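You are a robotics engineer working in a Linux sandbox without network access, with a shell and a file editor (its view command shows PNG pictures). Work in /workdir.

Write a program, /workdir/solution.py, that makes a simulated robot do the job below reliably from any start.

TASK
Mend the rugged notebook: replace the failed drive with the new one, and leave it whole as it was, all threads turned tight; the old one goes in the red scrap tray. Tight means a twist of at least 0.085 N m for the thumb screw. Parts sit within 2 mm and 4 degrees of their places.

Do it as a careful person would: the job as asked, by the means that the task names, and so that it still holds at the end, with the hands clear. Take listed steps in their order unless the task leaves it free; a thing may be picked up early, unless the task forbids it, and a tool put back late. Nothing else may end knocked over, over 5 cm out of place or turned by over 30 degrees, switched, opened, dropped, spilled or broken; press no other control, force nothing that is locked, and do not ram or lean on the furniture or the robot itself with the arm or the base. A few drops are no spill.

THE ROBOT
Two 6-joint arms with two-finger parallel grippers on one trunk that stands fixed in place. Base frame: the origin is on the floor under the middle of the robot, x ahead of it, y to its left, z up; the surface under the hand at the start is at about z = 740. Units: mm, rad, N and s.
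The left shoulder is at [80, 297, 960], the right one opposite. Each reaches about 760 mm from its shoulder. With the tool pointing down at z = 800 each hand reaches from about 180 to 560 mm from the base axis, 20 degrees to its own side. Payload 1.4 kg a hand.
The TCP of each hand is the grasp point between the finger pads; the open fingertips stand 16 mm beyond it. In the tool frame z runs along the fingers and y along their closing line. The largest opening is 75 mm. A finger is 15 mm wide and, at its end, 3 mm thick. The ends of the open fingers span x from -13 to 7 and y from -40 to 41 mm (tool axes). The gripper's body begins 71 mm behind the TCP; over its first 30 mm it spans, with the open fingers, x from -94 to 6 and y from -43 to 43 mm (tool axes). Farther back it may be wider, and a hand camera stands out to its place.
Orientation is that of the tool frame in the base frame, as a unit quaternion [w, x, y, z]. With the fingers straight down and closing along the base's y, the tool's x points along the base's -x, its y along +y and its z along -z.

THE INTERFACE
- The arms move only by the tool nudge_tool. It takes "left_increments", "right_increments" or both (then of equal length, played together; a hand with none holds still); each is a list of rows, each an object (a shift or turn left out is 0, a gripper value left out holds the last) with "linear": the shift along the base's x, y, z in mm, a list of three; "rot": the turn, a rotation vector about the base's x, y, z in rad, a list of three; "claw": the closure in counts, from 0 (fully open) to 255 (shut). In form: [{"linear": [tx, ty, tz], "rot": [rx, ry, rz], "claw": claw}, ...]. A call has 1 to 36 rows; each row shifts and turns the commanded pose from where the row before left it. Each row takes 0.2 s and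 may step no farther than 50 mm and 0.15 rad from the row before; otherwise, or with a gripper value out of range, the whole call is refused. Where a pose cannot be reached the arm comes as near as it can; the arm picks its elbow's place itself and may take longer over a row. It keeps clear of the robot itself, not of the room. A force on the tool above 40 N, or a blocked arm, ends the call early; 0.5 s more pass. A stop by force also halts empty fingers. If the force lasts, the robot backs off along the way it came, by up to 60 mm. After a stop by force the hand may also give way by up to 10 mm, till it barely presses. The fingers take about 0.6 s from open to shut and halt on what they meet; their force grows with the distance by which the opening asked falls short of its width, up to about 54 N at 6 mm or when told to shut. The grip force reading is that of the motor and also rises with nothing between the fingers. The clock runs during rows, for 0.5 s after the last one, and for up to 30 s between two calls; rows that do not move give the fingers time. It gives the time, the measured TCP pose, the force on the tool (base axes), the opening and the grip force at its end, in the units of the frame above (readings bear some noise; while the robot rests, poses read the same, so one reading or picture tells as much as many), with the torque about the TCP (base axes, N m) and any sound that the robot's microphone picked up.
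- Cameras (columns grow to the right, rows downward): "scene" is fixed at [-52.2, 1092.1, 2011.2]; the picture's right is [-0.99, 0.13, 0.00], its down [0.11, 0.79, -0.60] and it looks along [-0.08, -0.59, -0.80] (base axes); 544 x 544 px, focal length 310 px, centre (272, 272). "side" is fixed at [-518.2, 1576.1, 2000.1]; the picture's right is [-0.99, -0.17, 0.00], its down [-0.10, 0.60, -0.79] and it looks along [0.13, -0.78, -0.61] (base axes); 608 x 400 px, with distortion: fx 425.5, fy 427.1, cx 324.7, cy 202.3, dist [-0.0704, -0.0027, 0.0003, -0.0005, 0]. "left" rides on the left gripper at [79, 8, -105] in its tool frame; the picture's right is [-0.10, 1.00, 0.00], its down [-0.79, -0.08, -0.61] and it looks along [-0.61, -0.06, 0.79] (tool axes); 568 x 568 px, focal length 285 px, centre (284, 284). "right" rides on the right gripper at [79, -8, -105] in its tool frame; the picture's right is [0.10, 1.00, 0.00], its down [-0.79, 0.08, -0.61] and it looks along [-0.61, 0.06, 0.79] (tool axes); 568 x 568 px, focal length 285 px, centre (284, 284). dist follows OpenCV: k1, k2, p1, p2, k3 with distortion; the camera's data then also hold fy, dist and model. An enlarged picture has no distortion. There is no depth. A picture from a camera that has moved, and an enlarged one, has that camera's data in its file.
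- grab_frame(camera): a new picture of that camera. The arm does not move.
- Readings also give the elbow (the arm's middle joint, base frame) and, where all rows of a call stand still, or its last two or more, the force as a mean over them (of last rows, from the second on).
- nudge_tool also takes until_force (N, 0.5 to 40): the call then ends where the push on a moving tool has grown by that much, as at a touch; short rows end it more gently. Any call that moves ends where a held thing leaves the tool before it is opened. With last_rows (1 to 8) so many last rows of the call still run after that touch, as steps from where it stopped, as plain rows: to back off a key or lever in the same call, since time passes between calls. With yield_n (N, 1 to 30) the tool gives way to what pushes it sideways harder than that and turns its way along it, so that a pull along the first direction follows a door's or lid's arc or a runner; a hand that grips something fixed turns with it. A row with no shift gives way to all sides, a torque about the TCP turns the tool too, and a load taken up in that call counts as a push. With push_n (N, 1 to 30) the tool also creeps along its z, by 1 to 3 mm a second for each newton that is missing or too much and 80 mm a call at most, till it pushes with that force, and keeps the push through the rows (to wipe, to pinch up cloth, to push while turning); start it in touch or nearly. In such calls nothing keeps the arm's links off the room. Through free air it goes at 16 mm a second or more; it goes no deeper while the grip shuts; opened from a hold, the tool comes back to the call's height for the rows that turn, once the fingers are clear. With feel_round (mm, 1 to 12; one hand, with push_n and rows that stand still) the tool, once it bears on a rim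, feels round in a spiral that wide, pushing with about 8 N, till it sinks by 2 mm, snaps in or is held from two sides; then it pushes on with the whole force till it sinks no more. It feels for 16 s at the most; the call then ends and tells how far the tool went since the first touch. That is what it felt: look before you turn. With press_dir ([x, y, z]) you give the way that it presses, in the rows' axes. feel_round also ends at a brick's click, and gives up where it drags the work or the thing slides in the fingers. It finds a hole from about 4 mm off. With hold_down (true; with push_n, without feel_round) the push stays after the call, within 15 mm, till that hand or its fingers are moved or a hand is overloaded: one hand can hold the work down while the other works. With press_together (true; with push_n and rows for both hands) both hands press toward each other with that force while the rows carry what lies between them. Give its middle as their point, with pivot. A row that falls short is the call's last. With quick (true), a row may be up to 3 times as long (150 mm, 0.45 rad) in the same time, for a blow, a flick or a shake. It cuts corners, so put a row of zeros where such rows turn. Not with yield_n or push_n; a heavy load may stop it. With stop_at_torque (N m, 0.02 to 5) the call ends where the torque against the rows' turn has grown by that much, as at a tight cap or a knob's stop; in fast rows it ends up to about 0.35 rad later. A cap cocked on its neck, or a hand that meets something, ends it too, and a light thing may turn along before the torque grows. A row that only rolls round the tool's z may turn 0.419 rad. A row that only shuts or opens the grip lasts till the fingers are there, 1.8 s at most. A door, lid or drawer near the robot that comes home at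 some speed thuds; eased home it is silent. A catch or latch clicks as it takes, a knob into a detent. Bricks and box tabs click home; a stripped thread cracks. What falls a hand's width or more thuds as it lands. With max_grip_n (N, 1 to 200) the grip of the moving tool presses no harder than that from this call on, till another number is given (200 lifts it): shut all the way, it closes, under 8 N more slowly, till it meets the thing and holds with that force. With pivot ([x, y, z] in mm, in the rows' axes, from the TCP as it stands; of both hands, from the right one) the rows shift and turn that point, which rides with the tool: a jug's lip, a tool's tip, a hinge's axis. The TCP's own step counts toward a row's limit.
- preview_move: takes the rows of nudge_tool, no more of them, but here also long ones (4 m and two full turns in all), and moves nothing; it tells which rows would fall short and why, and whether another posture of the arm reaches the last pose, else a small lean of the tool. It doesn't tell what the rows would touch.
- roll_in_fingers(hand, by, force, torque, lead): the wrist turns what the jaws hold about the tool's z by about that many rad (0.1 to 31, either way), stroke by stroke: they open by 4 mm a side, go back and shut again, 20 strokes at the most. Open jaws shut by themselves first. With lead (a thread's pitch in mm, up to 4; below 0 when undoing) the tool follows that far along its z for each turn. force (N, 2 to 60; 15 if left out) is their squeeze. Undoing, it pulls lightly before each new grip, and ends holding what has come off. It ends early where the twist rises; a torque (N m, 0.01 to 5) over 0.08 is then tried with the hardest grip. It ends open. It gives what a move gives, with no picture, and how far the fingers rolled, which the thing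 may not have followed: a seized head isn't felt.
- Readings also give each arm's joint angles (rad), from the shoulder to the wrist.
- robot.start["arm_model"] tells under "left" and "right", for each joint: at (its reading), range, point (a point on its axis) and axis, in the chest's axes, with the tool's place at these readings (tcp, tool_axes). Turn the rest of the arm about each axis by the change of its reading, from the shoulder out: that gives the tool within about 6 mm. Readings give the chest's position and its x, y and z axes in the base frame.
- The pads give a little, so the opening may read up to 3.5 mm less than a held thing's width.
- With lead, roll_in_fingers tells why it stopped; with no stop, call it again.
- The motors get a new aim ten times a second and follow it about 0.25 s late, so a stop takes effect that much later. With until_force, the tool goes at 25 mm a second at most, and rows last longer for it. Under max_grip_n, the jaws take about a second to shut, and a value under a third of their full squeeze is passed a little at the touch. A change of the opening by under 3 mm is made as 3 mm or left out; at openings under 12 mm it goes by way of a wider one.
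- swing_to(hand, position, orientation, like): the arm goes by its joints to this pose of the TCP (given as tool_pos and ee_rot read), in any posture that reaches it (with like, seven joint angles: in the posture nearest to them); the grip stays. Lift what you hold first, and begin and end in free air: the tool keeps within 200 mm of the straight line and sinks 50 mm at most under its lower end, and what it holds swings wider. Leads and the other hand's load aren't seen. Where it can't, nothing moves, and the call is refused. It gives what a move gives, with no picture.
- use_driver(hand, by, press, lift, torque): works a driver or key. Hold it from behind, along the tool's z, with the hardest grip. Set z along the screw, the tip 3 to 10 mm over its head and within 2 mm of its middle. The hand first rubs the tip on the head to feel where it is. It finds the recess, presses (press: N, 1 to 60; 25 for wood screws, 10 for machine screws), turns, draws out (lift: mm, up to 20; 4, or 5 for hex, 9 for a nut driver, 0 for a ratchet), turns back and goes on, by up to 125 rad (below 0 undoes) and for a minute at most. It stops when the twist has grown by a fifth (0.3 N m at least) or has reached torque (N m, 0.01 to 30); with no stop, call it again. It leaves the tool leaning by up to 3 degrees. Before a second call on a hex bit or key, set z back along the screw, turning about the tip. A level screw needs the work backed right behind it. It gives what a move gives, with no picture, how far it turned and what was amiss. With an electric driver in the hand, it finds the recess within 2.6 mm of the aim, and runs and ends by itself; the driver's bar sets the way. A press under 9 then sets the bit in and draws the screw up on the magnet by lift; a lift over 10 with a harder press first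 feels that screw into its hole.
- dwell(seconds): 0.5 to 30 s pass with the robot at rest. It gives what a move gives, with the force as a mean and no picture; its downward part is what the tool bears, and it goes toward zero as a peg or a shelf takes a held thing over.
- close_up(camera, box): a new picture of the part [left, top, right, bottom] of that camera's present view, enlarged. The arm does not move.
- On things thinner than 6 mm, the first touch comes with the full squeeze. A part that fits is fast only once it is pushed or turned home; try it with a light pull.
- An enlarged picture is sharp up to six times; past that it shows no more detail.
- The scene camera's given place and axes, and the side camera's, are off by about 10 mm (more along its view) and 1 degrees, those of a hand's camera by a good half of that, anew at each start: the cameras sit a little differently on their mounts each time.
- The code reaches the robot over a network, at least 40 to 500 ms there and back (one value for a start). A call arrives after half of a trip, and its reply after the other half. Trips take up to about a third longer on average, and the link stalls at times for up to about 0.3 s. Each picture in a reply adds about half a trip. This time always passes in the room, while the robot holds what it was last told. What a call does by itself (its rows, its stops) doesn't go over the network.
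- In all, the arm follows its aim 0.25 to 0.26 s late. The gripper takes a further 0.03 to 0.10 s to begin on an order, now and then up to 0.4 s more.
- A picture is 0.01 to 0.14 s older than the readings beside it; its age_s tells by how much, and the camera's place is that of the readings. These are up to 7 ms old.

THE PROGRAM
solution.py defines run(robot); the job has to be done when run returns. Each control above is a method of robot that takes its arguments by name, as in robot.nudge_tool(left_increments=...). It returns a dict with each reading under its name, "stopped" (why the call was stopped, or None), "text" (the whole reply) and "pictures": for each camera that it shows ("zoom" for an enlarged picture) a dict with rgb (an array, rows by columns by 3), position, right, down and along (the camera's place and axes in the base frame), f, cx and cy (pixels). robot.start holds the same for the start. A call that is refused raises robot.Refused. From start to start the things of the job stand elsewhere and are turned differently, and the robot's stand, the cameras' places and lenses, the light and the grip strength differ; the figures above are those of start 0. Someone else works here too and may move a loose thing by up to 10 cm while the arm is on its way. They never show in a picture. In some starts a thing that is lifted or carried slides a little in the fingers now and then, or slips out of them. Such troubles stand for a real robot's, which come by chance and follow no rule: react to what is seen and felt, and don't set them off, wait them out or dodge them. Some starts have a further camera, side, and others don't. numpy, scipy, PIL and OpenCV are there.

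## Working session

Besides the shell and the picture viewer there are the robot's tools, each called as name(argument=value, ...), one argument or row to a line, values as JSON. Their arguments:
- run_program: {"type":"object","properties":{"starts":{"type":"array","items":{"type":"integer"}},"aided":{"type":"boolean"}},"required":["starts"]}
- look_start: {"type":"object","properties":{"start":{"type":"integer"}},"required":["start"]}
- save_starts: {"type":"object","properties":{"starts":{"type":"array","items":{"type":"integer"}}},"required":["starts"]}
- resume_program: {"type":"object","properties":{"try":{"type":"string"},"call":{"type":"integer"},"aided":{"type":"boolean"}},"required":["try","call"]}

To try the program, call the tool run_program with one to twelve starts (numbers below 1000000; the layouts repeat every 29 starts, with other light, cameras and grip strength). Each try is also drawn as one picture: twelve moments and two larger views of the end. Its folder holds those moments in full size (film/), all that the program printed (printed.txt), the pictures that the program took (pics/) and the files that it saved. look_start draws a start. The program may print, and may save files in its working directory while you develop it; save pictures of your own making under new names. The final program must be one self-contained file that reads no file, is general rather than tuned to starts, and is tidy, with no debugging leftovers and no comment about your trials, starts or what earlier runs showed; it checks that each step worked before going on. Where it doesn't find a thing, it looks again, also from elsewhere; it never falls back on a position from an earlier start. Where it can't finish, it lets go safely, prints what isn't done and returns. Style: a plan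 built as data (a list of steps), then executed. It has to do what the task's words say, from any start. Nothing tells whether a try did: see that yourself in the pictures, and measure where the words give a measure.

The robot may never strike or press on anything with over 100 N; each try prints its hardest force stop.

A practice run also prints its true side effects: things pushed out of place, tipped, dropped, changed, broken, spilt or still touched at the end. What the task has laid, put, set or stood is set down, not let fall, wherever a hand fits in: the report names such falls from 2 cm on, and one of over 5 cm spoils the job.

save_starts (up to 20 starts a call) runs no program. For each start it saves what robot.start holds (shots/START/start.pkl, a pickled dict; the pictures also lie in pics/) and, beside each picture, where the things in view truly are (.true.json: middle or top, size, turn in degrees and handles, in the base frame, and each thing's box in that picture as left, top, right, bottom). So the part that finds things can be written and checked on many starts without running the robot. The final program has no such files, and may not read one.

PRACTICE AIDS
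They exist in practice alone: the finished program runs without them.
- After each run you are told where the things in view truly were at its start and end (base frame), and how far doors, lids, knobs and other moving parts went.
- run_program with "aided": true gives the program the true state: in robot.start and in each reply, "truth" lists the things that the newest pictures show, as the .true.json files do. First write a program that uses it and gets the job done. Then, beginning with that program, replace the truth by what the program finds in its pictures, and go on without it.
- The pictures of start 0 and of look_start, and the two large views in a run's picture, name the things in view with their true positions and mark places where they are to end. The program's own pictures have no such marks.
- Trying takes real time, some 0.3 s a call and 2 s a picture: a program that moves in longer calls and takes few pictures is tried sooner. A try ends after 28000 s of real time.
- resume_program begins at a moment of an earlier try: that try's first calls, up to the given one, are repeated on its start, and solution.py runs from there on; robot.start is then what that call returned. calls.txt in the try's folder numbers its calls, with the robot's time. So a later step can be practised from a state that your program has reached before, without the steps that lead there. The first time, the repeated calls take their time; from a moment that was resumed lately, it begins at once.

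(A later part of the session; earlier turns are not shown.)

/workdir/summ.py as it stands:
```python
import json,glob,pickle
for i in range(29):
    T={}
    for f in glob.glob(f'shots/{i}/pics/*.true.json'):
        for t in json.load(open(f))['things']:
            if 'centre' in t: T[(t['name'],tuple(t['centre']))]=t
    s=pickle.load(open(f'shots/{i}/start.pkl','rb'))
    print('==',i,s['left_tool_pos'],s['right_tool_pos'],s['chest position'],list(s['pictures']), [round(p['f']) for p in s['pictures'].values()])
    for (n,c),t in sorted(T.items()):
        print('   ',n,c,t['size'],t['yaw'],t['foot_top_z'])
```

```bash
cd /workdir && cat src/job.py build.py devhead.py ehead.py e.py tpl.py dev.py show.py
```

```text
# ---------------------------------------------------------------- the skills

def pinching(spot, yaw, tilt):
    """The tool pose whose fingertips reach down to a spot and close on what stands on it."""
    T = pointing((0, 0, 0), yaw, tilt)
    T[:3, 3] = np.array(spot) - [*apply(T, (0.5, 0, 12.5))[:2], apply(T, [(6, 0, 16), (-6, 0, 16)])[:, 2].min()]
    return T


class Job(World):
    def calibrate(self, hand):
        """Finds how the camera truly sits on the gripper, from the fingertips before the wall."""
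        hand.travel(pointing((380, 300 * hand.side, 1080), 0, 1.15), 200)
        rays, tips = [], []
        for opening in (25, OPEN):
            hand.jaws(opening)
            hand.drive([], still=2)
            view = View(self.robot.close_up(camera=hand.name, box=[150, 130, 430, 410])["pictures"]["zoom"])
            rays.append(view.rays(fingertips(view))[:, :2])
            tips.append([(6, side * (hand.opening / 2 + 1.57), 15.5) for side in (-1, 1)])

        def misses(step):
            at = apply(inv(moved(hand.mount, step)), np.concatenate(tips))
            return np.r_[1400 * (at[:, :2] / at[:, 2:] - np.concatenate(rays)).ravel(), step[:3] / 6, step[3:] / 0.01]

        hand.mount = moved(hand.mount, least_squares(misses, np.zeros(6)).x)

    def find(self, part, hand, view):
        """Looks for a thing anywhere on the bench in this picture."""
        self.age()
        before, best = self.snapshot(), (0.5, None)
        guesses = []
        for score, T in match(view, hand.pose @ hand.mount, self.sketch(part)):
            if len(guesses) < 3 and all(norm(gap(T, other) * [1, 1, 1, 1, 1, 60]) > 25 for other in guesses):
                guesses.append(T)
                self.suppose(part, T, hand)
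                if part.name == "notebook":
                    for name in ("cover", "battery"):
                        self.seat(self.parts[name])
                met = self.fit(hand, view)
                note("guess", part.name, score, T[:2, 3], yaw_of(T), met)
                best = max(best, (met.get(part, 0), self.snapshot()), key=lambda pair: pair[0])
                self.restore(before)
        self.restore(best[1] or before)
        return best[1] is not None

    def sketch(self, part):
        if part.name != "notebook":
            return part.boxes
        lids = [SHAPES[name] + np.r_[np.repeat(SEATS[name][:3, 3], 2), np.zeros(4)] for name in ("cover", "battery")]
        return np.vstack([part.boxes, *lids])

    def look(self, hand):
        view = self.view(hand)
        met = self.fit(hand, view)
        note("look", met)
        return met

    # -- screws

    def stroke(self, hand, seat):
        """The tilt, and the yaws from and to, with which the hand turns a screw farthest in one stroke."""
        bearing, best = hand.bearing(seat) - yaw_of(seat), (0,)
        for tilt in (0.25, 0.35, 0.45, 0.55, 0.65, 0.72):
            ends = []
            for way in SIDES:
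                q, end = None, None
                for yaw in bearing + way * np.arange(0, 1.55, 0.1):
                    q, miss = hand.solve(seat @ pinching((0, 0, 0), yaw, tilt), q)
                    if miss > 0.2:
                        break
                    end = yaw
                ends.append(end)
            if None not in ends:
                best = max(best, (ends[0] - ends[1] - 1.5 * tilt, tilt, ends[1], ends[0]))
        return best[1:]
# build.py [try mark] : src + devhead + e.py -> solution.py (dev); e.py defines main(job)
import sys,pickle,base64,zlib,os
SRC=['head','model0','geom','model','hand','vision','world','job']
def source(): return '\n\n'.join(open(f'/workdir/src/{f}.py').read() for f in SRC if os.path.exists(f'/workdir/src/{f}.py'))
if __name__=='__main__':
    s=source()+'\n\n'+open('/workdir/devhead.py').read()+open('/workdir/ehead.py').read()+open('/workdir/e.py').read(); state='None'
    if len(sys.argv)>2:
        d=pickle.load(open(f'/workdir/runs/{sys.argv[1]}/log.pkl','rb'))['marks'][sys.argv[2]]; print('resume at call',d['n'])
        state=repr(base64.b64encode(zlib.compress(pickle.dumps(d))))
    s+=f'''
STATE={state}
def run(robot):
    robot=Spy(robot)
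    job=load(robot,pickle.loads(zlib.decompress(base64.b64decode(STATE)))) if STATE else Job(robot)
    try: main(job)
    except Exception:
        import traceback; print(traceback.format_exc())
    mark(job,'end'); flush()
'''
    compile(s,'solution.py','exec'); open('/workdir/solution.py','w').write(s)
import pickle, base64, zlib, time
np.set_printoptions(precision=2, suppress=True, linewidth=220)
def _f(a):
    if isinstance(a, dict): return ' '.join(f'{getattr(k,"name",k)}:{_f(v)}' for k, v in a.items())
    if isinstance(a, (float, np.floating)): return f'{a:.2f}'
    return str(a)
class Spy:
    n = 0
    log = []
    def __init__(s, robot): s._r = robot; s.start = robot.start; s.Refused = robot.Refused
    def __getattr__(s, k):
        def call(**kw):
            r = getattr(s._r, k)(**kw); Spy.n += 1
            Spy.log.append((Spy.n, k, kw, {a: b for a, b in r.items() if a != 'pictures'}))
            if r.get('stopped'): note('STOP', r['stopped'][:150])
            extra = [a for a in r if 'sound' in a or 'out of reach' in a or 'heard' in a]
            if extra: note('EXTRA', {a: r[a] for a in extra})
            return r
        return call
def note(*a): print(f'[{Spy.n}]', *map(_f, a))
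def dump(job):
    hs = [{k: v for k, v in h.__dict__.items() if k != 'robot'} for h in job.hands]
    ps = {n: {**{k: v for k, v in p.__dict__.items() if k not in ('boxes', 'rows', 'hand', 'slot')}, 'hand': p.hand and p.hand.name, 'slot': p.slot} for n, p in job.parts.items()}
    return pickle.loads(pickle.dumps(dict(n=Spy.n, hands=hs, parts=ps, doubt=job.doubt, memo=getattr(job, 'memo', None))))
def load(robot, d, cls=None):
    job = object.__new__(cls or Job); job.robot = robot; job.hands = []
    for h in d['hands']:
        H = object.__new__(Hand); H.__dict__.update(pickle.loads(pickle.dumps(h))); H.robot = robot; job.hands.append(H)
    job.slots = {hand: slice(15 * k, 15 * k + 15) for k, hand in enumerate(job.hands)}
    job.parts = {name: Part(name, boxes, slice(30 + 6 * k, 36 + 6 * k)) for k, (name, boxes) in enumerate(SHAPES.items())}
    job.size = 30 + 6 * len(SHAPES); M = np.zeros((job.size, len(d['doubt']))); M[:30, :30] = np.eye(30)
    for n, p in d['parts'].items():
        if n in job.parts:
            P = job.parts[n]; M[P.slot, p['slot']] = np.eye(6)
            P.__dict__.update({k: v for k, v in p.items() if k not in ('hand', 'slot')}); P.hand = {None: None, 'left': job.hands[0], 'right': job.hands[1]}[p['hand']]
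    job.doubt = M @ d['doubt'] @ M.T; job.memo = d.get('memo'); Spy.n = d['n']
    return job
MARKS = {}
VIEWS = {}
def mark(job, name): MARKS[name] = dump(job); note('== mark', name)
_view = World.view
def _spied_view(self, hand):
    v = _view(self, hand); VIEWS[Spy.n] = (hand.name, dump(self)); return v
World.view = _spied_view
def flush(): pickle.dump(dict(log=Spy.log, marks=MARKS, views=VIEWS), open('log.pkl', 'wb'))
DEG=np.array([1,1,1,57.3,57.3,57.3])
def last(): return Spy.log[-1][3]
def truth(name): return [(t['centre'],t['yaw'],t['tilt']) for t in last().get('truth',[]) if t['name']==name and 'centre' in t]
import re
def main(job):
    L,R=job.hands
    R.travel(pointing((250,-420,1000),0,.1),200)
    for tilt in (.25,.55):
      for dy in (-1.6,-.8,0,.8,1.6):
        print('tilt',tilt,'roll',dy)
        out=[]
        for x in (380,340,300,260,220):
            Ts=[]; 
            for y in range(550,-250,-50):
                T=pointing((x,y,765),0,tilt); Ts.append(pointing((x,y,765),L.bearing(T)+dy,tilt))
            rows=[]; prev=L.aim; ms=[]
            for T in Ts:
                q,miss=L.solve(T); ms.append(miss); N=L.nominal(q)[0]; d=gap(N,prev); prev=N; rows.append({'linear':list(d[:3]),'rot':list(d[3:])})
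            t=job.robot.preview_move(left_increments=rows)['text']
            if x==220 and dy==0: print(t)
            bad=set()
            m=re.search(r'rows? ([\d, to-]+)',t) if 'every row' not in t else None
            if m:
                for part in m[1].replace(' to ','-').split(','):
                    ab=[int(v) for v in part.split('-') if v.strip()]
                    if ab: bad|=set(range(ab[0],ab[-1]+1))
            out.append(''.join('x' if ms[i]>.5 else '#' if i+1 in bad else '.' for i in range(len(Ts))))
        print(' '.join(out))
import re
RX=re.compile(r'\$([a-z][a-z0-9]*)(=(-?[\d.]*\d))?')
def read():
    t=open('/workdir/model.tpl').read(); return t,{m[1]:float(m[3]) for m in RX.finditer(t) if m[3]}
def fill(t,P,nd=None): return RX.sub(lambda m: (f'{round(P[m[1]],nd):g}' if nd else f'({P[m[1]]!r})'),t)
def write(P=None):
    t,P0=read(); P=P or P0
    open('/workdir/model.tpl','w').write(RX.sub(lambda m: f'${m[1]}={round(P[m[1]],1):g}' if m[3] else m[0],t))
    open('/workdir/src/model.py','w').write(fill(t,P,1))
if __name__=='__main__': write()
import glob,json,os,sys
from PIL import Image
import build
exec(build.source()); exec(open('/workdir/devhead.py').read())
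def loadpic(fn):
    c=json.load(open(fn[:-4]+'.json')); c['rgb']=np.array(Image.open(fn).convert('RGB')); return c
def runlog(run): return pickle.load(open(f'/workdir/runs/{run}/log.pkl','rb'))
def save(im,fn='/tmp/a.png'): Image.fromarray(np.ascontiguousarray(im)).save(fn)
def picfile(run,n,log):
    ns=[l[0] for l in log['log'] if l[1] in('grab_frame','close_up')]
    fs=[f for f in sorted(glob.glob(f'/workdir/runs/{run}/pics/*.png'),key=lambda f:int(os.path.basename(f).split('_')[0])) if not os.path.basename(f).startswith('000')]
    return fs[len(fs)-len(ns)+ns.index(n)]
def getview(run,n,log=None):
    log=log or runlog(run); h,d=log['views'][n]; job=load(None,d); hand=job.hands[h=='right']
    v=View(loadpic(picfile(run,n,log)))
    for piece in gripper(hand.opening): v.hide(apply(inv(hand.mount),piece),int(5*v.f/285))
    return job,hand,v
def bright(rgb): return np.clip(255*(np.clip(rgb,0,255)/255)**0.7,0,255).astype(np.uint8)
def overlay(job,hand,view,k=2,sets=None):
    im=cv2.resize(bright(view.rgb),None,fx=k,fy=k,interpolation=cv2.INTER_CUBIC)
    im[cv2.resize(view.hidden,None,fx=k,fy=k)>0,2]//=2
    sets=sets if sets is not None else [(e,inv(hand.mount)@job.relative(p,hand)[0]) for p,e in job.outline(hand,view).items()]
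    for e,T in sets:
        for p,m in zip(e.project(T)[1],e.misses(T,2)[0]):
            col=(255,0,0) if not np.isfinite(m) else (0,255,0) if abs(m)<.6 else (255,200,0)
            cv2.circle(im,tuple(np.round(((p+.5)*k-.5)*16).astype(int)),16,col,-1,cv2.LINE_AA,4)
    return im[::-1,::-1]
def ortho(view,T,z,x0,x1,y0,y1,k=4):
    X,Y=np.meshgrid(np.arange(x1,x0,-1/k),np.arange(y1,y0,-1/k),indexing='ij')
    P=apply(T,np.dstack([X,Y,np.full_like(X,z)])); px=view.pixels(P).astype(np.float32)
    return cv2.remap(bright(view.rgb),px[...,0],px[...,1],cv2.INTER_CUBIC)
def gridded(im,x0,x1,y0,y1,k,grid=10):
    im=im.copy()
    for x in range(int(np.ceil(x0/grid))*grid,x1,grid):
        r=int(round((x1-x)*k)); cv2.putText(im,str(x),(0,r+4),0,.35,(255,0,255))
        for y in range(int(np.ceil(y0/grid))*grid,y1,grid):
            c=int(round((y1-y)*k)); cv2.drawMarker(im,(c,r),(255,0,255),cv2.MARKER_CROSS,4,1)
    for y in range(int(np.ceil(y0/grid))*grid,y1,grid):
        if k*grid>=35 or y%(2*grid)==0: cv2.putText(im,str(y),(int((y1-y)*k)-10,10),0,.35,(255,0,255))
    return im
# show.py run n1 n2 ... : overlays after fitting
exec(open("/workdir/dev.py").read())
run=sys.argv[1]; L=runlog(run); ims=[]
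for n in map(int,sys.argv[2:]):
    job,hand,v=getview(run,abs(n),L)
    if n>0: print(n,_f(job.fit(hand,v)))
    im=overlay(job,hand,v,2,None if n>0 else [])[200:]; k=min(1,1700/1136/min(len(sys.argv)-2,3)); ims.append(cv2.resize(im,None,fx=k,fy=k,interpolation=cv2.INTER_AREA))
while len(ims)>3 and len(ims)%3: ims.append(ims[0]*0)
save(np.vstack([np.hstack(ims[i:i+3]) for i in range(0,len(ims),3)]))
```

```bash
cd /workdir; ls old runs; nproc; free -g; ls runs/02[1-5]*; tail -n 60 old/* 2>/dev/null | head -50
```

```text
old:
ba.py
dev.py
m1.py
src1

runs:
003_start1
004_start1
005_start1
006_start1
007_start0
007_start1
007_start10
007_start13
007_start19
007_start2
007_start26
007_start4
008_start1
009_start0
009_start1
009_start19
010_start1
011_start1
012_start1
013_start1
014_start1
015_start1
016_start1
017_start1
018_start1
019_start1
020_start1
021_start1
022_start1
023_start1
024_start1
025_start1
026_start1
2
               total        used        free      shared  buff/cache   available
Mem:               3           0           3           0           0           3
Swap:              0           0           0
runs/021_start1:
calls.txt
film
film.png
log.pkl
pics
printed.txt
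solution.py

runs/022_start1:
calls.txt
film
film.png
log.pkl
pics
printed.txt
solution.py

runs/023_start1:
calls.txt
film
film.png
log.pkl
pics
printed.txt
solution.py

runs/024_start1:
calls.txt
film
film.png
log.pkl
pics
printed.txt
solution.py

runs/025_start1:
calls.txt
film
film.png
log.pkl
pics
printed.txt
solution.py
==> old/ba.py <==
from dev import *
from types import SimpleNamespace as NS
def bundle(model,P,free,views,rounds=(4,3,2,2,1.5,1.5),prior=3.0,verbose=True):
    # model(NS)-> dict part->boxes ; views: list of dict(vs=[View,...] sharing one camera, parts={name: key}, ) ; poses dict key->T (part in camera)
    P=dict(P)
    for reach in rounds:
        B=model(NS(**P)); dB=[{n:b-B[n] for n,b in model(NS(**{**P,k:P[k]+1})).items()} for k in free]
        keys=[(i,k) for i,V in enumerate(views) for k in V['T']]; n=len(free)+6*len(keys); H=np.zeros((n,n)); g=np.zeros(n); tot=0;good=0
        for i,V in enumerate(views):
            V['sets']={}
            for vi,v in enumerate(V['vs']):
                k=v.f/285
                for key,names in V['parts'].items():
                    T=V['T'][key]; bx=np.vstack([B[a] for a in names]); others=[(np.vstack([B[a] for a in nn]),V['T'][kk]) for kk,nn in V['parts'].items() if kk!=key]
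                    pts,ways,own=visible_edges(v,bx,T,others,3/k)
                    V['sets'].setdefault(vi,[]).append((pts,ways,T))
                    if len(pts)==0: continue
                    px=v.pixels(apply(T,pts)); ac=normals(v,pts,ways,T); m=nearest_edges(v,px,ac,reach*k); ok=np.isfinite(m); tot+=len(m); good+=(np.abs(m[ok])<k*.5).sum()
                    pts,px,ac,m,own=pts[ok],px[ok],ac[ok],m[ok],own[ok]
                    lo,hi=bx[own,0:6:2],bx[own,1:6:2]; fr=(pts-lo)/np.maximum(hi-lo,1e-6)
                    Jm=np.zeros((len(m),n))
                    for j,d in enumerate(dB):
                        d=np.vstack([d[a] for a in names])[own]; dp=d[:,0:6:2]*(1-fr)+d[:,1:6:2]*fr
                        if np.any(dp): Jm[:,j]=((v.pixels(apply(T,pts+dp*1e-3))-px)*ac).sum(1)*1e3
                    o=len(free)+6*keys.index((i,key))
                    for j in range(6):
                        e=np.eye(6)[j]*1e-4; Jm[:,o+j]=((v.pixels(apply(T@pose(e[:3],e[3:]/100),pts))-px)*ac).sum(1)*1e4
                    w=1/(1+(m/(k*reach/3))**2)**2/k
                    H+=Jm.T*w@Jm; g+=Jm.T*w@m
        H+=np.diag(np.r_[np.full(len(free),1/prior**2),np.full(6*len(keys),.01)]); d=np.linalg.solve(H,g)
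        for j,k in enumerate(free): P[k]+=d[j]
        for j,(i,k) in enumerate(keys):
            e=d[len(free)+6*j:][:6]; views[i]['T'][k]=views[i]['T'][k]@pose(e[:3],e[3:]/100)
        if verbose: print('round',reach,good,tot,end='; ')
    sd=np.sqrt(np.diag(inv(H)))
    print(); print(' '.join(f'{k}={P[k]:.2f}({sd[j]:.1f})' for j,k in enumerate(free)))
    return P
def group(run,n,M,opening,margin=10):
    # picture n and the zooms that follow it
    fs=sorted(glob.glob(f'runs/{run}/pics/*.png')); i=[k for k,f in enumerate(fs) if os.path.basename(f).startswith(n+'_')][0]; L=[fs[i]]
    for f in fs[i+1:]:
        if 'zoom' not in f: break
        L.append(f)
    vs=[]
    for f in L:
        v=View(loadpic(f)); hide_gripper(v,M,opening,int(margin*v.f/285)); vs.append(v)
    return vs,campose(loadpic(L[0]))

==> old/dev.py <==
```

View /workdir/start0/pics/000_scene.png

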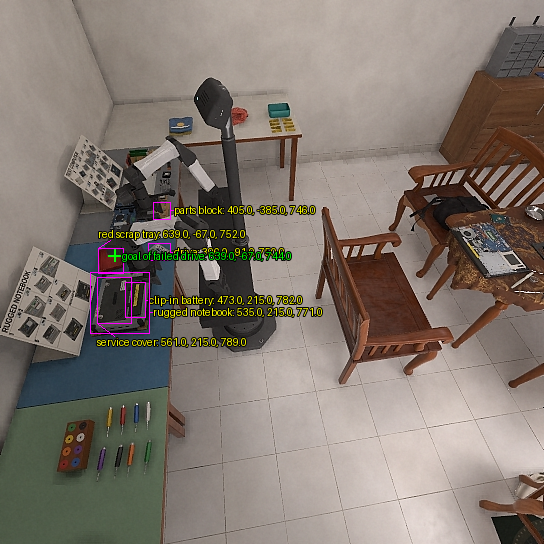

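```bash
cd /workdir && for r in 021 022 023; do echo "=== $r"; sed -n '/^def truth/,/^STATE/p' runs/${r}_start1/solution.py | cut -c1-260 | head -70; done
```

```text
=== 021
def truth(r,name): return [(t['centre'],t['yaw'],t['tilt']) for t in r.get('truth',[]) if t['name']==name]
def last(): return Spy.log[-1][3]
def main(job):
    L,R=job.hands; P=job.parts; nb=P['notebook']
    note({p:(p.at is not None) for p in P.values()})
    L.travel(raised(L.pose,30),opening=50)
    job.seat(P['right screw'])
    L.travel(nb.at@pinching((76,-88,47.8+30),-.45,.25),opening=50); job.look(L)
    tilt=.7; a,b=-.45-1.15,-.45+1.15
    G=lambda yaw,h=0: nb.at@pinching((76.2,-88,47.8+h),yaw,tilt)
    def arc(a,b,h0,h1,F=None,hop=0,step=.14,still=1,**kw):
        n=int(abs(a-b)/step)+1; return L.drive(L.track(G(a+(b-a)*s,h0+(h1-h0)*s+hop*np.sin(np.pi*s)**.5) for s in np.linspace(0,1,n+1)[1:]*.99999),None if F is None else [DOWNWARD*F]*n,still=still,**kw)
    L.travel(G(a,25),opening=40); job.look(L); L.settle(G(a,20),1.5); job.look(L)
    L.drive(L.line(G(a,1),30),opening=26,still=2)
    turned=0; h=lambda t:1+min(t*.7/2/np.pi,5)
    for k in range(20):
        if k: L.jaws(26); arc(b,a,h(turned),h(turned),hop=3)
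        e=gap(L.pose,G(a,h(turned)))[:3]
        L.jaws(0,max_grip_n=200 if k==0 else 25); op=L.opening
        arc(a,b,h(turned),h(turned+b-a),0); turned+=b-a
        job.view(L)
        note(k,round(turned/2/np.pi,2),e,op,L.opening,L.force,L.torque[2],[t for t in truth(last(),'thumb screw') if t[0][1]<150])
    L.jaws(30); L.drive(L.line(raised(L.pose,25),40),still=2)
    L.travel(nb.at@pinching((76,-88,47.8+30),-.45,.25),opening=50); job.look(L)
    note(gap(P['right screw'].at,nb.at@SEATS['right screw']),truth(last(),'thumb screw'))

STATE=b'eJztfHk4le3XNjI9lAxJipJUoiIplO5rF6USCWXOkDnjts1DCJV2SFuDiEoUKk2G1H0hlUoalFQaECVjA0WGb2e3et73+VWf3/se3+f1HtYf7uOe9l73vfZa13kt13mGcibs92QbtGCGLJ3djaGdTOdytHaz9WJYMGS/H+N0s3a1Y9A5XezsacyNl5OtHUObnc4ZYEd1Z9Anunm7evjPt9ziTrWb7+rtQnOyplKt/Rn0sZZUuy3ubl40qvcW
=== 022
def truth(r,name): return [(t['centre'],t['yaw'],t['tilt']) for t in r.get('truth',[]) if t['name']==name]
def last(): return Spy.log[-1][3]
def main(job):
    L,R=job.hands; P=job.parts; nb=P['notebook']; C=P['cover']
    P['right screw'].at=None
    G=lambda h=0: C.at@pinching((0,0,5.8+h),-np.pi/2,.25)
    L.travel(G(70),opening=60); job.look(L)
    L.travel(G(25),opening=40); job.look(L); L.settle(G(15),1); job.look(L)
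    L.drive(L.line(G(0),30),still=2); note(gap(L.pose,G(0))*DEG,L.force)
    L.jaws(0,max_grip_n=200); job.look(L); note(L.opening,L.force); job.attach(C,L)
    mark(job,'gripped')
    T=L.pose
    for h in (4,8,14,25,60):
        L.drive(L.line(raised(T,h),20),still=2); job.look(L); note(h,gap(L.pose,T)*DEG,L.force,truth(last(),'service cover'),truth(last(),'thumb screw'))
    job.robot.grab_frame(camera='side')
    park=nb.at@placed(26,300,0)
    want=lambda h: raised(park,h)@inv(C.at)
    L.travel(want(100)); job.look(L)
    L.travel(want(15),60); job.look(L); note(truth(last(),'service cover'),truth(last(),'thumb screw'))
    L.press(want(0),2); job.look(L); note(L.force,truth(last(),'service cover'),truth(last(),'thumb screw'))
    L.jaws(40); job.stand(C); L.drive(L.line(raised(L.pose,50),50),still=2); job.look(L); note(truth(last(),'service cover'),truth(last(),'thumb screw'))
    mark(job,'open')
    for pos,yaw,tilt in (((0,0,170),0,.25),((26,-55,110),0,.25),((26,-55,110),-1.5,.25),((26,-55,110),1.0,.25),((26,0,80),0,.25),((26,-100,80),0,.25),((26,-40,70),-1.5,.25),((26,0,70),1.2,.25)):
        L.travel(nb.at@pointing(pos,yaw,tilt),opening=75); job.look(L)
        job.robot.close_up(camera='left',box=[140,120,430,410])
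    for t in last()['truth']: note(t)

STATE=b'eJztfXk8Vd/Xv5kkUyqRIaSJEkLS2aeUCpEhJbPIPJMxQ4YkQ7iiRJGKqDRqcjYalaSSDBmiQqmkaMRPrvV5nuf7rX75vl6ez/N5vaw/7n2de8+5d52919l77bXXer9DWVIcDzIMy3banFhGV9q6iYyxrPZWrjZeNDPanB8fsrhaudjSYlmcbbd6D715OdjY0rQYY1kCbD3daLFTXX1c3P0XWGxx87Rd4OLj7O1g5elp5U+L5bLwtN3i5url
=== 023
def truth(name): return [(t['centre'],t['yaw'],t['tilt']) for t in last().get('truth',[]) if t['name']==name and 'centre' in t]
def main(job):
    L,R=job.hands; P=job.parts; nb=P['notebook']
    tilt=.25; a,b=-.3-1.5,-.3+1.5
    G=lambda yaw,h=0: nb.at@pinching((26.2,8,34+h),yaw,tilt)
    def arc(a,b,h0,h1,F=None,hop=0,step=.14,still=1,**kw):
        n=int(abs(a-b)/step)+1; return L.drive(L.track(G(a+(b-a)*s,h0+(h1-h0)*s+hop*np.sin(np.pi*s)**.5) for s in np.linspace(0,1,n+1)[1:]*.99999),None if F is None else [DOWNWARD*F]*n,still=still,**kw)
    L.travel(G(a,40),opening=40); job.look(L); L.settle(G(a,15),1.5); job.look(L)
    L.drive(L.line(G(a,1),30),opening=26,still=2)
    turned=0; h=lambda t:1+min(t*.7/2/np.pi,5)
    for k in range(16):
        if k: L.jaws(26); arc(b,a,h(turned),h(turned),hop=3)
        e=gap(L.pose,G(a,h(turned)))[:3]
        L.jaws(0,max_grip_n=200 if k==0 else 25); op=L.opening
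        arc(a,b,h(turned),h(turned+b-a),0); turned+=b-a
        if k%3==0: job.view(L); note(k,round(turned/2/np.pi,2),e,op,L.torque[2],[t for t in truth('thumb screw') if t[0][1]<190])
    L.jaws(30); L.drive(L.line(raised(L.pose,35),40),still=2); job.look(L)
    mark(job,'undone')
    K=lambda h=0: nb.at@pinching((26.5,-100,35+h),0,.25)
    L.travel(K(40),opening=40); job.look(L); L.settle(K(15),1); job.look(L)
    L.drive(L.line(K(0),30),opening=20,still=2); L.jaws(0,max_grip_n=200); job.look(L); note(L.opening,L.force); T=L.pose
    for h in (5,10,20,50):
        L.drive(L.line(raised(T,h),20),still=2); job.look(L); note(h,gap(L.pose,T)[:3],L.force,truth('steel caddy'),truth('thumb screw')[:1])
    park=nb.at@placed(-170,100,-21)@inv(nb.at)@T
    L.travel(raised(park,100)); job.look(L); L.travel(raised(park,15),60); job.look(L); L.press(park,2); L.jaws(30); L.drive(L.line(raised(L.pose,60),50),still=2); job.look(L); note(truth('steel caddy'),truth('thumb screw'))
    for pos,yaw,tilt in (((-170,50,80),1.3,.25),((-170,50,80),-1.4,.25),((-150,50,70),0,.35),((26,-55,100),0,.25),((26,-40,80),-1.5,.25),((26,-55,90),1.0,.25)):
        L.travel(nb.at@pointing(pos,yaw,tilt),opening=75); job.look(L)
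    mark(job,'caddy out')
    K=lambda h=0: nb.at@pinching((26.5,-60,32+h),-np.pi/2,.25)
    L.travel(K(40),opening=40); job.look(L); L.settle(K(15),1); job.look(L)
    L.drive(L.line(K(0),30),opening=20,still=2); L.jaws(0,max_grip_n=200); job.look(L); note(L.opening,L.force); T=L.pose
    for h in (5,10,15,20,25,30,50):
        L.drive(L.line(raised(T,h),20),still=2); job.look(L); note(h,gap(L.pose,T)[:3],L.force,truth('failed drive'))
    park=nb.at@placed(-196,0,-21)@inv(nb.at)@T
    L.travel(raised(park,100)); job.look(L); L.travel(raised(park,15),60); job.look(L); L.press(park,2); L.jaws(30); L.drive(L.line(raised(L.pose,60),50),still=2); job.look(L); note(truth('failed drive'))
    for pos,yaw,tilt in (((-170,-60,80),.8,.25),((-170,-60,80),-1.4,.25),((-150,-60,70),0,.35),((26,-55,100),0,.25),((26,-40,80),-1.5,.25),((26,-55,90),1.0,.25),((40,20,110),0,.15),((26,40,100),-1.5,.15),((26,0,100),1.2,.15)):
        L.travel(nb.at@pointing(pos,yaw,tilt),opening=75); job.look(L)

STATE=b'eJztXXk4Vd33R4YGiahQhCSZQzJ19g2pKFMqSmYZMsUlmTJmiEhXoRSlQQOS0ODsmyZKJZXkTRFRKJS8kuEnt9V3qn75Po/f+3ufx/rDee495x7r7L3O3muvvdbnE8KaXH2YaUSCaJJxzO60NcuY49icbNztvWmbaZJfv2R1t3FzoMWxujpsoQ4fvJ3tHWj6zHGs/g5eHrS4me4+bp475KzsPLwc5Nx8XKnONl5eNjtocZxWXg52Hu7eVC8f
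```

```bash
cd /workdir && for r in 017 018 019 020; do echo "=== $r"; sed -n '/^def flush/,/^STATE/p' runs/${r}_start1/solution.py | cut -c1-260 | head -50; done; python summ.py 2>/dev/null | head -40
```

```text
=== 017
def flush(): pickle.dump(dict(log=Spy.log, marks=MARKS, views=VIEWS), open('log.pkl', 'wb'))
DEG=np.array([1,1,1,57.3,57.3,57.3])
def truth(r,name): return [(t['centre'],t['yaw'],t['tilt']) for t in r.get('truth',[]) if t['name']==name][:1]
def main(job):
    L,R=job.hands; P=job.parts
    spot=(76,88,47.8)
    G=lambda yaw: P['notebook'].at@pinching(spot,yaw,.25)
    def arc(a,b,F=0,**kw):
        n=int(abs(a-b)/.14)+1; L.drive(L.track(G(a+(b-a)*s) for s in np.linspace(0,1,n+1)[1:]),[DOWNWARD*F]*n,still=1,**kw)
    y=1.75
    for k in range(5):
        L.jaws(26); arc(y,-1.6,1); e0=gap(L.pose,G(-1.6))*DEG; L.jaws(0,max_grip_n=20); arc(-1.6,1.4); y=1.4
        v=job.view(L); note(k,e0[:3],gap(L.pose,G(y))[:3],L.opening,truth(Spy.log[-1][3],'thumb screw'))
        mark(job,f's{k}')
        T=L.pose; q=L.links; L.drive([L.solve(raised(G(y),5),q)[0]]*2,[np.zeros(6)]*2,still=2); job.view(L); note('   pull',gap(L.pose,T)[:3],L.force,truth(Spy.log[-1][3],'thumb screw'))
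        if gap(L.pose,T)[2]>3: break
        L.press(G(y),0)
    L.press(G(y),0); job.view(L); note(gap(L.pose,G(y))[:3],truth(Spy.log[-1][3],'thumb screw'))
    L.jaws(26); L.drive(L.line(raised(G(y),25),40),still=2); job.view(L); note(truth(Spy.log[-1][3],'thumb screw'))
    L.robot.close_up(camera='left',box=[230,200,350,320])

STATE=b'eJztfHk8Vd/btuEYvimhhELSpFIkGUp77aJUIkmZM2TOeBwzhWjQCdXRgKKSCpUmQ2ovSiVp1KBIISRToyLDe3K6+/2e7696fN/n875e78f9h/3Z41lr3/u+17Vu67rCaPF7vbn6LJSlwOT2YOltY/I523rY+7CsWArfj9E8bN0dWEyam4Mjg73xcbF3YOlxM2lBDnRPFnOMh6+7V+As6/WedIdZ7r5uDBdbOt02kMUcbk13WO/p4cOg+65n
=== 018
def flush(): pickle.dump(dict(log=Spy.log, marks=MARKS, views=VIEWS), open('log.pkl', 'wb'))
DEG=np.array([1,1,1,57.3,57.3,57.3])
def truth(r,name): return [(t['centre'][2],t['yaw'],t['tilt']) for t in r.get('truth',[]) if t['name']==name][:1]
def main(job):
    L,R=job.hands; P=job.parts
    G=lambda yaw,h=0: P['notebook'].at@pinching((76,88,47.8+h),yaw,.25)
    def arc(a,b,h0,h1,F=None,hop=0,step=.14,**kw):
        n=int(abs(a-b)/step)+1; return L.drive(L.track(G(a+(b-a)*s,h0+(h1-h0)*s+hop*np.sin(np.pi*s)**.5) for s in np.linspace(0,1,n+1)[1:]*.99999),None if F is None else [DOWNWARD*F]*n,still=1,**kw)
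    y=1.4; h=5.5; L.drive(L.line(G(y,h),30),still=1)
    for k in range(15):
        e0=gap(L.pose,G(y,h)); L.jaws(0,max_grip_n=15); s=arc(1.4,-1.6,h,h-.33,1.5,stop_at_torque=.1); h=max(h-.33,1)
        v=job.view(L); note(k,e0[:3],gap(L.pose,G(-1.6,h))[:3],L.opening,L.torque[2],truth(Spy.log[-1][3],'thumb screw'))
        mark(job,f's{k}')
        if s: break
        L.jaws(26); arc(-1.6,1.4,h,h,hop=3)

STATE=b'eJztfHk4le3XNjI9lAxJipJUoiIplO5rF6USCWXOkDnjts1DCJV2SFuDiEoUKk2G1H0hlUoalFQaECVjA0WGb2e3et73+VWf3/se3+f1HtYf7uOe9l73vfZa13kt13mGcibs92QbtGCGLJ3djaGdTOdytHaz9WJYMGS/H+N0s3a1Y9A5XezsacyNl5OtHUObnc4ZYEd1Z9Anunm7evjPt9ziTrWb7+rtQnOyplKt/Rn0sZZUuy3ubl40qvcW
=== 019
def flush(): pickle.dump(dict(log=Spy.log, marks=MARKS, views=VIEWS), open('log.pkl', 'wb'))
DEG=np.array([1,1,1,57.3,57.3,57.3])
def truth(r,name): return [(t['centre'][2],t['yaw'],t['tilt']) for t in r.get('truth',[]) if t['name']==name][:1]
def main(job):
    L,R=job.hands; P=job.parts
    G=lambda yaw,h=0: P['notebook'].at@pinching((76,88,47.8+h),yaw,.25)
    def arc(a,b,h0,h1,F=None,hop=0,step=.14,still=1,**kw):
        n=int(abs(a-b)/step)+1; return L.drive(L.track(G(a+(b-a)*s,h0+(h1-h0)*s+hop*np.sin(np.pi*s)**.5) for s in np.linspace(0,1,n+1)[1:]*.99999),None if F is None else [DOWNWARD*F]*n,still=still,**kw)
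    y=1.4; h=1
    for N in (15,25,35,54):
        L.jaws(26); arc(y,1.2,h,h,hop=3); L.settle(G(1.2,h),1); y=1.2; L.jaws(0,max_grip_n=N if N<54 else 200); g=Spy.log[-1][3]['left_grasp_force']
        out=[]
        for k in range(6):
            arc(y,y-.06,h,h,0,step=.031,still=0); y-=.06; out.append((round(L.torque[2],2),round(gap(L.pose,G(y,h))[5]*1e3)))
        arc(y,y-.3,h,h,0,step=.101,still=0); y-=.3; out.append((round(L.torque[2],2),round(gap(L.pose,G(y,h))[5]*1e3)))
        L.drive([],still=5); out.append((round(L.torque[2],2),round(gap(L.pose,G(y,h))[5]*1e3)))
        job.view(L); note(N,g,L.opening,[(float(a),b) for a,b in out],truth(Spy.log[-1][3],'thumb screw'))
        mark(job,f'n{N}')

STATE=b'eJztfHk8Vd3bNzLdKaEkhaRJUSSFcu+1i1JEQpkz5JgyHvNUKA06IR0NCJUoVJoMqb2QSiUNpDQjJFMTRYb35HT1e577qV6/5/m8r9f7cf1hf/Z4rrWvfa31XZf1/YZyxx3w5BiwEKYsg9ONqdPE4HG0cbPzYloyZb8f43azcaUxGdwuNHtv1sbLyY7G1OFkcAfS6O5MxkQ3H1ePgPlWm9zptPmuPi7eTjZ0uk0AkzHGik7b5O7m5U332eTN
=== 020
def flush(): pickle.dump(dict(log=Spy.log, marks=MARKS, views=VIEWS), open('log.pkl', 'wb'))
DEG=np.array([1,1,1,57.3,57.3,57.3])
def truth(r,name): return [(t['centre'][2],t['yaw'],t['tilt']) for t in r.get('truth',[]) if t['name']==name][:1]
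def main(job):
    L,R=job.hands; P=job.parts
    G=lambda yaw,h=0: P['notebook'].at@pinching((76,88,47.8+h),yaw,.25)
    def arc(a,b,h0,h1,F=None,hop=0,step=.14,still=1,**kw):
        n=int(abs(a-b)/step)+1; return L.drive(L.track(G(a+(b-a)*s,h0+(h1-h0)*s+hop*np.sin(np.pi*s)**.5) for s in np.linspace(0,1,n+1)[1:]*.99999),None if F is None else [DOWNWARD*F]*n,still=still,**kw)
    yaw=lambda: yaw_of(inv(G(0))[:3,:3]@L.pose[:3,:3]) if 0 else np.arctan2(-L.pose[0,1],L.pose[1,1])-yaw_of(P['notebook'].at)
    y=1.4; h=1
    for thr,step in ((.05,.03),(.08,.03),(.11,.03),(.14,.03),(.18,.03),(.22,.03),(.3,.03),(3,.14),(3,.14)):
        L.jaws(26); arc(yaw(),1.2,h,h,hop=3); L.settle(G(1.2,h),1); L.jaws(0,max_grip_n=200); y0=yaw()
        s=arc(1.2,1.2-step*20,h,h,0,step=step,still=0,stop_at_torque=thr)
        job.view(L); note(thr,'turned',(y0-yaw())*57.3,L.torque[2],truth(Spy.log[-1][3],'thumb screw'))

STATE=b'eJztfHlcTVHbduU0UNIgiSQJyZREg+y1KUJKKkSlQadJ42meqJQhRyUnQ0UhoUKmBrFXEUISZS5KKmk0pdLwHZ1uz/M+D76e9/19X5/v1/3H2b89nrX2fe57Xes+67qCabEH3Ln6LIilwOR2Yel+ZfLaW7nYeLDMWQo/jtFcrJzpLCbNiW7ryd54ONjQWbrcTJo/neHKYo5x8XJ285ttsdmVQZ/t7OXk6WDFYFj5sZhCFgz6ZlcXD0+G12ZP
== 0 [304.6, 252.6, 971.2] [317.0, -100.3, 971.9] [0.0, -0.0, 960.1] ['scene', 'right', 'left', 'side'] [310, 285, 285, 426]
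    beeper (429.0, -405.0, 754.0) [12.0, 12.0, 17.0] -90.0 [746.0, 763.0]
    clip-in battery (473.0, 215.0, 782.0) [210.0, 72.0, 28.0] -90.0 [768.0, 796.0]
    cooler clip (429.0, -360.0, 762.0) [13.0, 13.0, 34.0] -90.0 [745.0, 779.0]
    cooler clip (429.0, -315.0, 762.0) [13.0, 13.0, 34.0] -90.0 [745.0, 779.0]
    drive (396.0, -91.0, 750.0) [100.0, 70.0, 20.0] -44.0 [740.0, 760.0]
    parts block (405.0, -385.0, 746.0) [184.0, 92.0, 12.0] -90.0 [740.0, 752.0]
    red scrap tray (639.0, -67.0, 752.0) [150.0, 110.0, 25.0] -78.0 [740.0, 765.0]
    rugged notebook (535.0, 215.0, 771.0) [294.0, 218.0, 50.0] -90.0 [746.0, 796.0]
    screw block (510.0, -50.0, 748.0) [120.0, 40.0, 16.0] -90.0 [740.0, 756.0]
    service cover (561.0, 215.0, 789.0) [236.0, 122.0, 13.0] -90.0 [783.0, 796.0]
    steel thumb nut (381.0, -407.0, 757.0) [16.0, 16.0, 10.0] 90.0 [752.0, 762.0]
    steel thumb nut (381.0, -361.0, 757.0) [16.0, 16.0, 10.0] 90.0 [752.0, 762.0]
    steel thumb nut (381.0, -315.0, 757.0) [16.0, 16.0, 10.0] 90.0 [752.0, 762.0]
    thumb screw (611.0, 127.0, 786.0) [14.0, 14.0, 17.0] -90.0 [778.0, 795.0]
    thumb screw (611.0, 303.0, 786.0) [14.0, 14.0, 17.0] -90.0 [778.0, 795.0]
== 1 [299.8, 147.5, 1002.6] [263.8, -80.8, 1022.5] [0.1, -0.1, 959.9] ['scene', 'right', 'left', 'side'] [333, 285, 285, 392]
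    clip-in battery (373.0, 165.0, 782.0) [210.0, 72.0, 28.0] -90.0 [768.0, 796.0]
    cooler clip (329.0, -410.0, 762.0) [13.0, 13.0, 34.0] -90.0 [745.0, 779.0]
    cooler clip (329.0, -365.0, 762.0) [13.0, 13.0, 34.0] -90.0 [745.0, 779.0]
    drive (290.0, -130.0, 750.0) [100.0, 70.0, 20.0] -110.0 [740.0, 760.0]
    notebook leaflet (678.0, 206.0, 873.0) [420.0, 193.0, 265.0] -90.0 [740.0, 1005.0]
    red scrap tray (548.0, -148.0, 752.0) [150.0, 110.0, 25.0] -107.0 [740.0, 765.0]
    rugged notebook (435.0, 165.0, 771.0) [294.0, 218.0, 50.0] -90.0 [746.0, 796.0]
    screw block (410.0, -100.0, 748.0) [120.0, 40.0, 16.0] -90.0 [740.0, 756.0]
    service cover (461.0, 165.0, 789.0) [236.0, 122.0, 13.0] -90.0 [783.0, 796.0]
    steel thumb nut (281.0, -365.0, 757.0) [16.0, 16.0, 10.0] 90.0 [752.0, 762.0]
    thumb screw (511.0, 77.0, 786.0) [14.0, 14.0, 17.0] -90.0 [778.0, 795.0]
    thumb screw (511.0, 253.0, 786.0) [14.0, 14.0, 17.0] -90.0 [778.0, 795.0]
== 2 [261.3, 464.1, 970.8] [315.9, -103.5, 972.0] [-0.1, -0.0, 959.9] ['scene', 'right', 'left', 'side'] [403, 285, 285, 372]
    blue precision screwdriver (372.0, 645.0, 747.0) [17.0, 15.0, 104.0] 4.0 [736.0, 758.0]
    clip-in battery (423.0, 115.0, 782.0) [210.0, 72.0, 28.0] -90.0 [768.0, 796.0]
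    cooler clip (379.0, -415.0, 762.0) [13.0, 13.0, 34.0] -90.0 [745.0, 779.0]
    drive (334.0, -162.0, 750.0) [100.0, 70.0, 20.0] -56.0 [740.0, 760.0]
    green precision screwdriver (319.0, 780.0, 747.0) [17.0, 15.0, 104.0] -5.0 [736.0, 758.0]
    orange precision screwdriver (378.0, 780.0, 747.0) [17.0, 15.0, 104.0] 177.0 [736.0, 758.0]
    red precision screwdriver (422.0, 645.0, 747.0) [17.0, 15.0, 104.0] 4.0 [736.0, 758.0]
    red scrap tray (559.0, -190.0, 752.0) [150.0, 110.0, 25.0] -90.0 [740.0, 765.0]
    rugged notebook (485.0, 115.0, 771.0) [294.0, 218.0, 50.0] -90.0 [746.0, 796.0]
    screw block (460.0, -150.0, 748.0) [120.0, 40.0, 16.0] -90.0 [740.0, 756.0]
```

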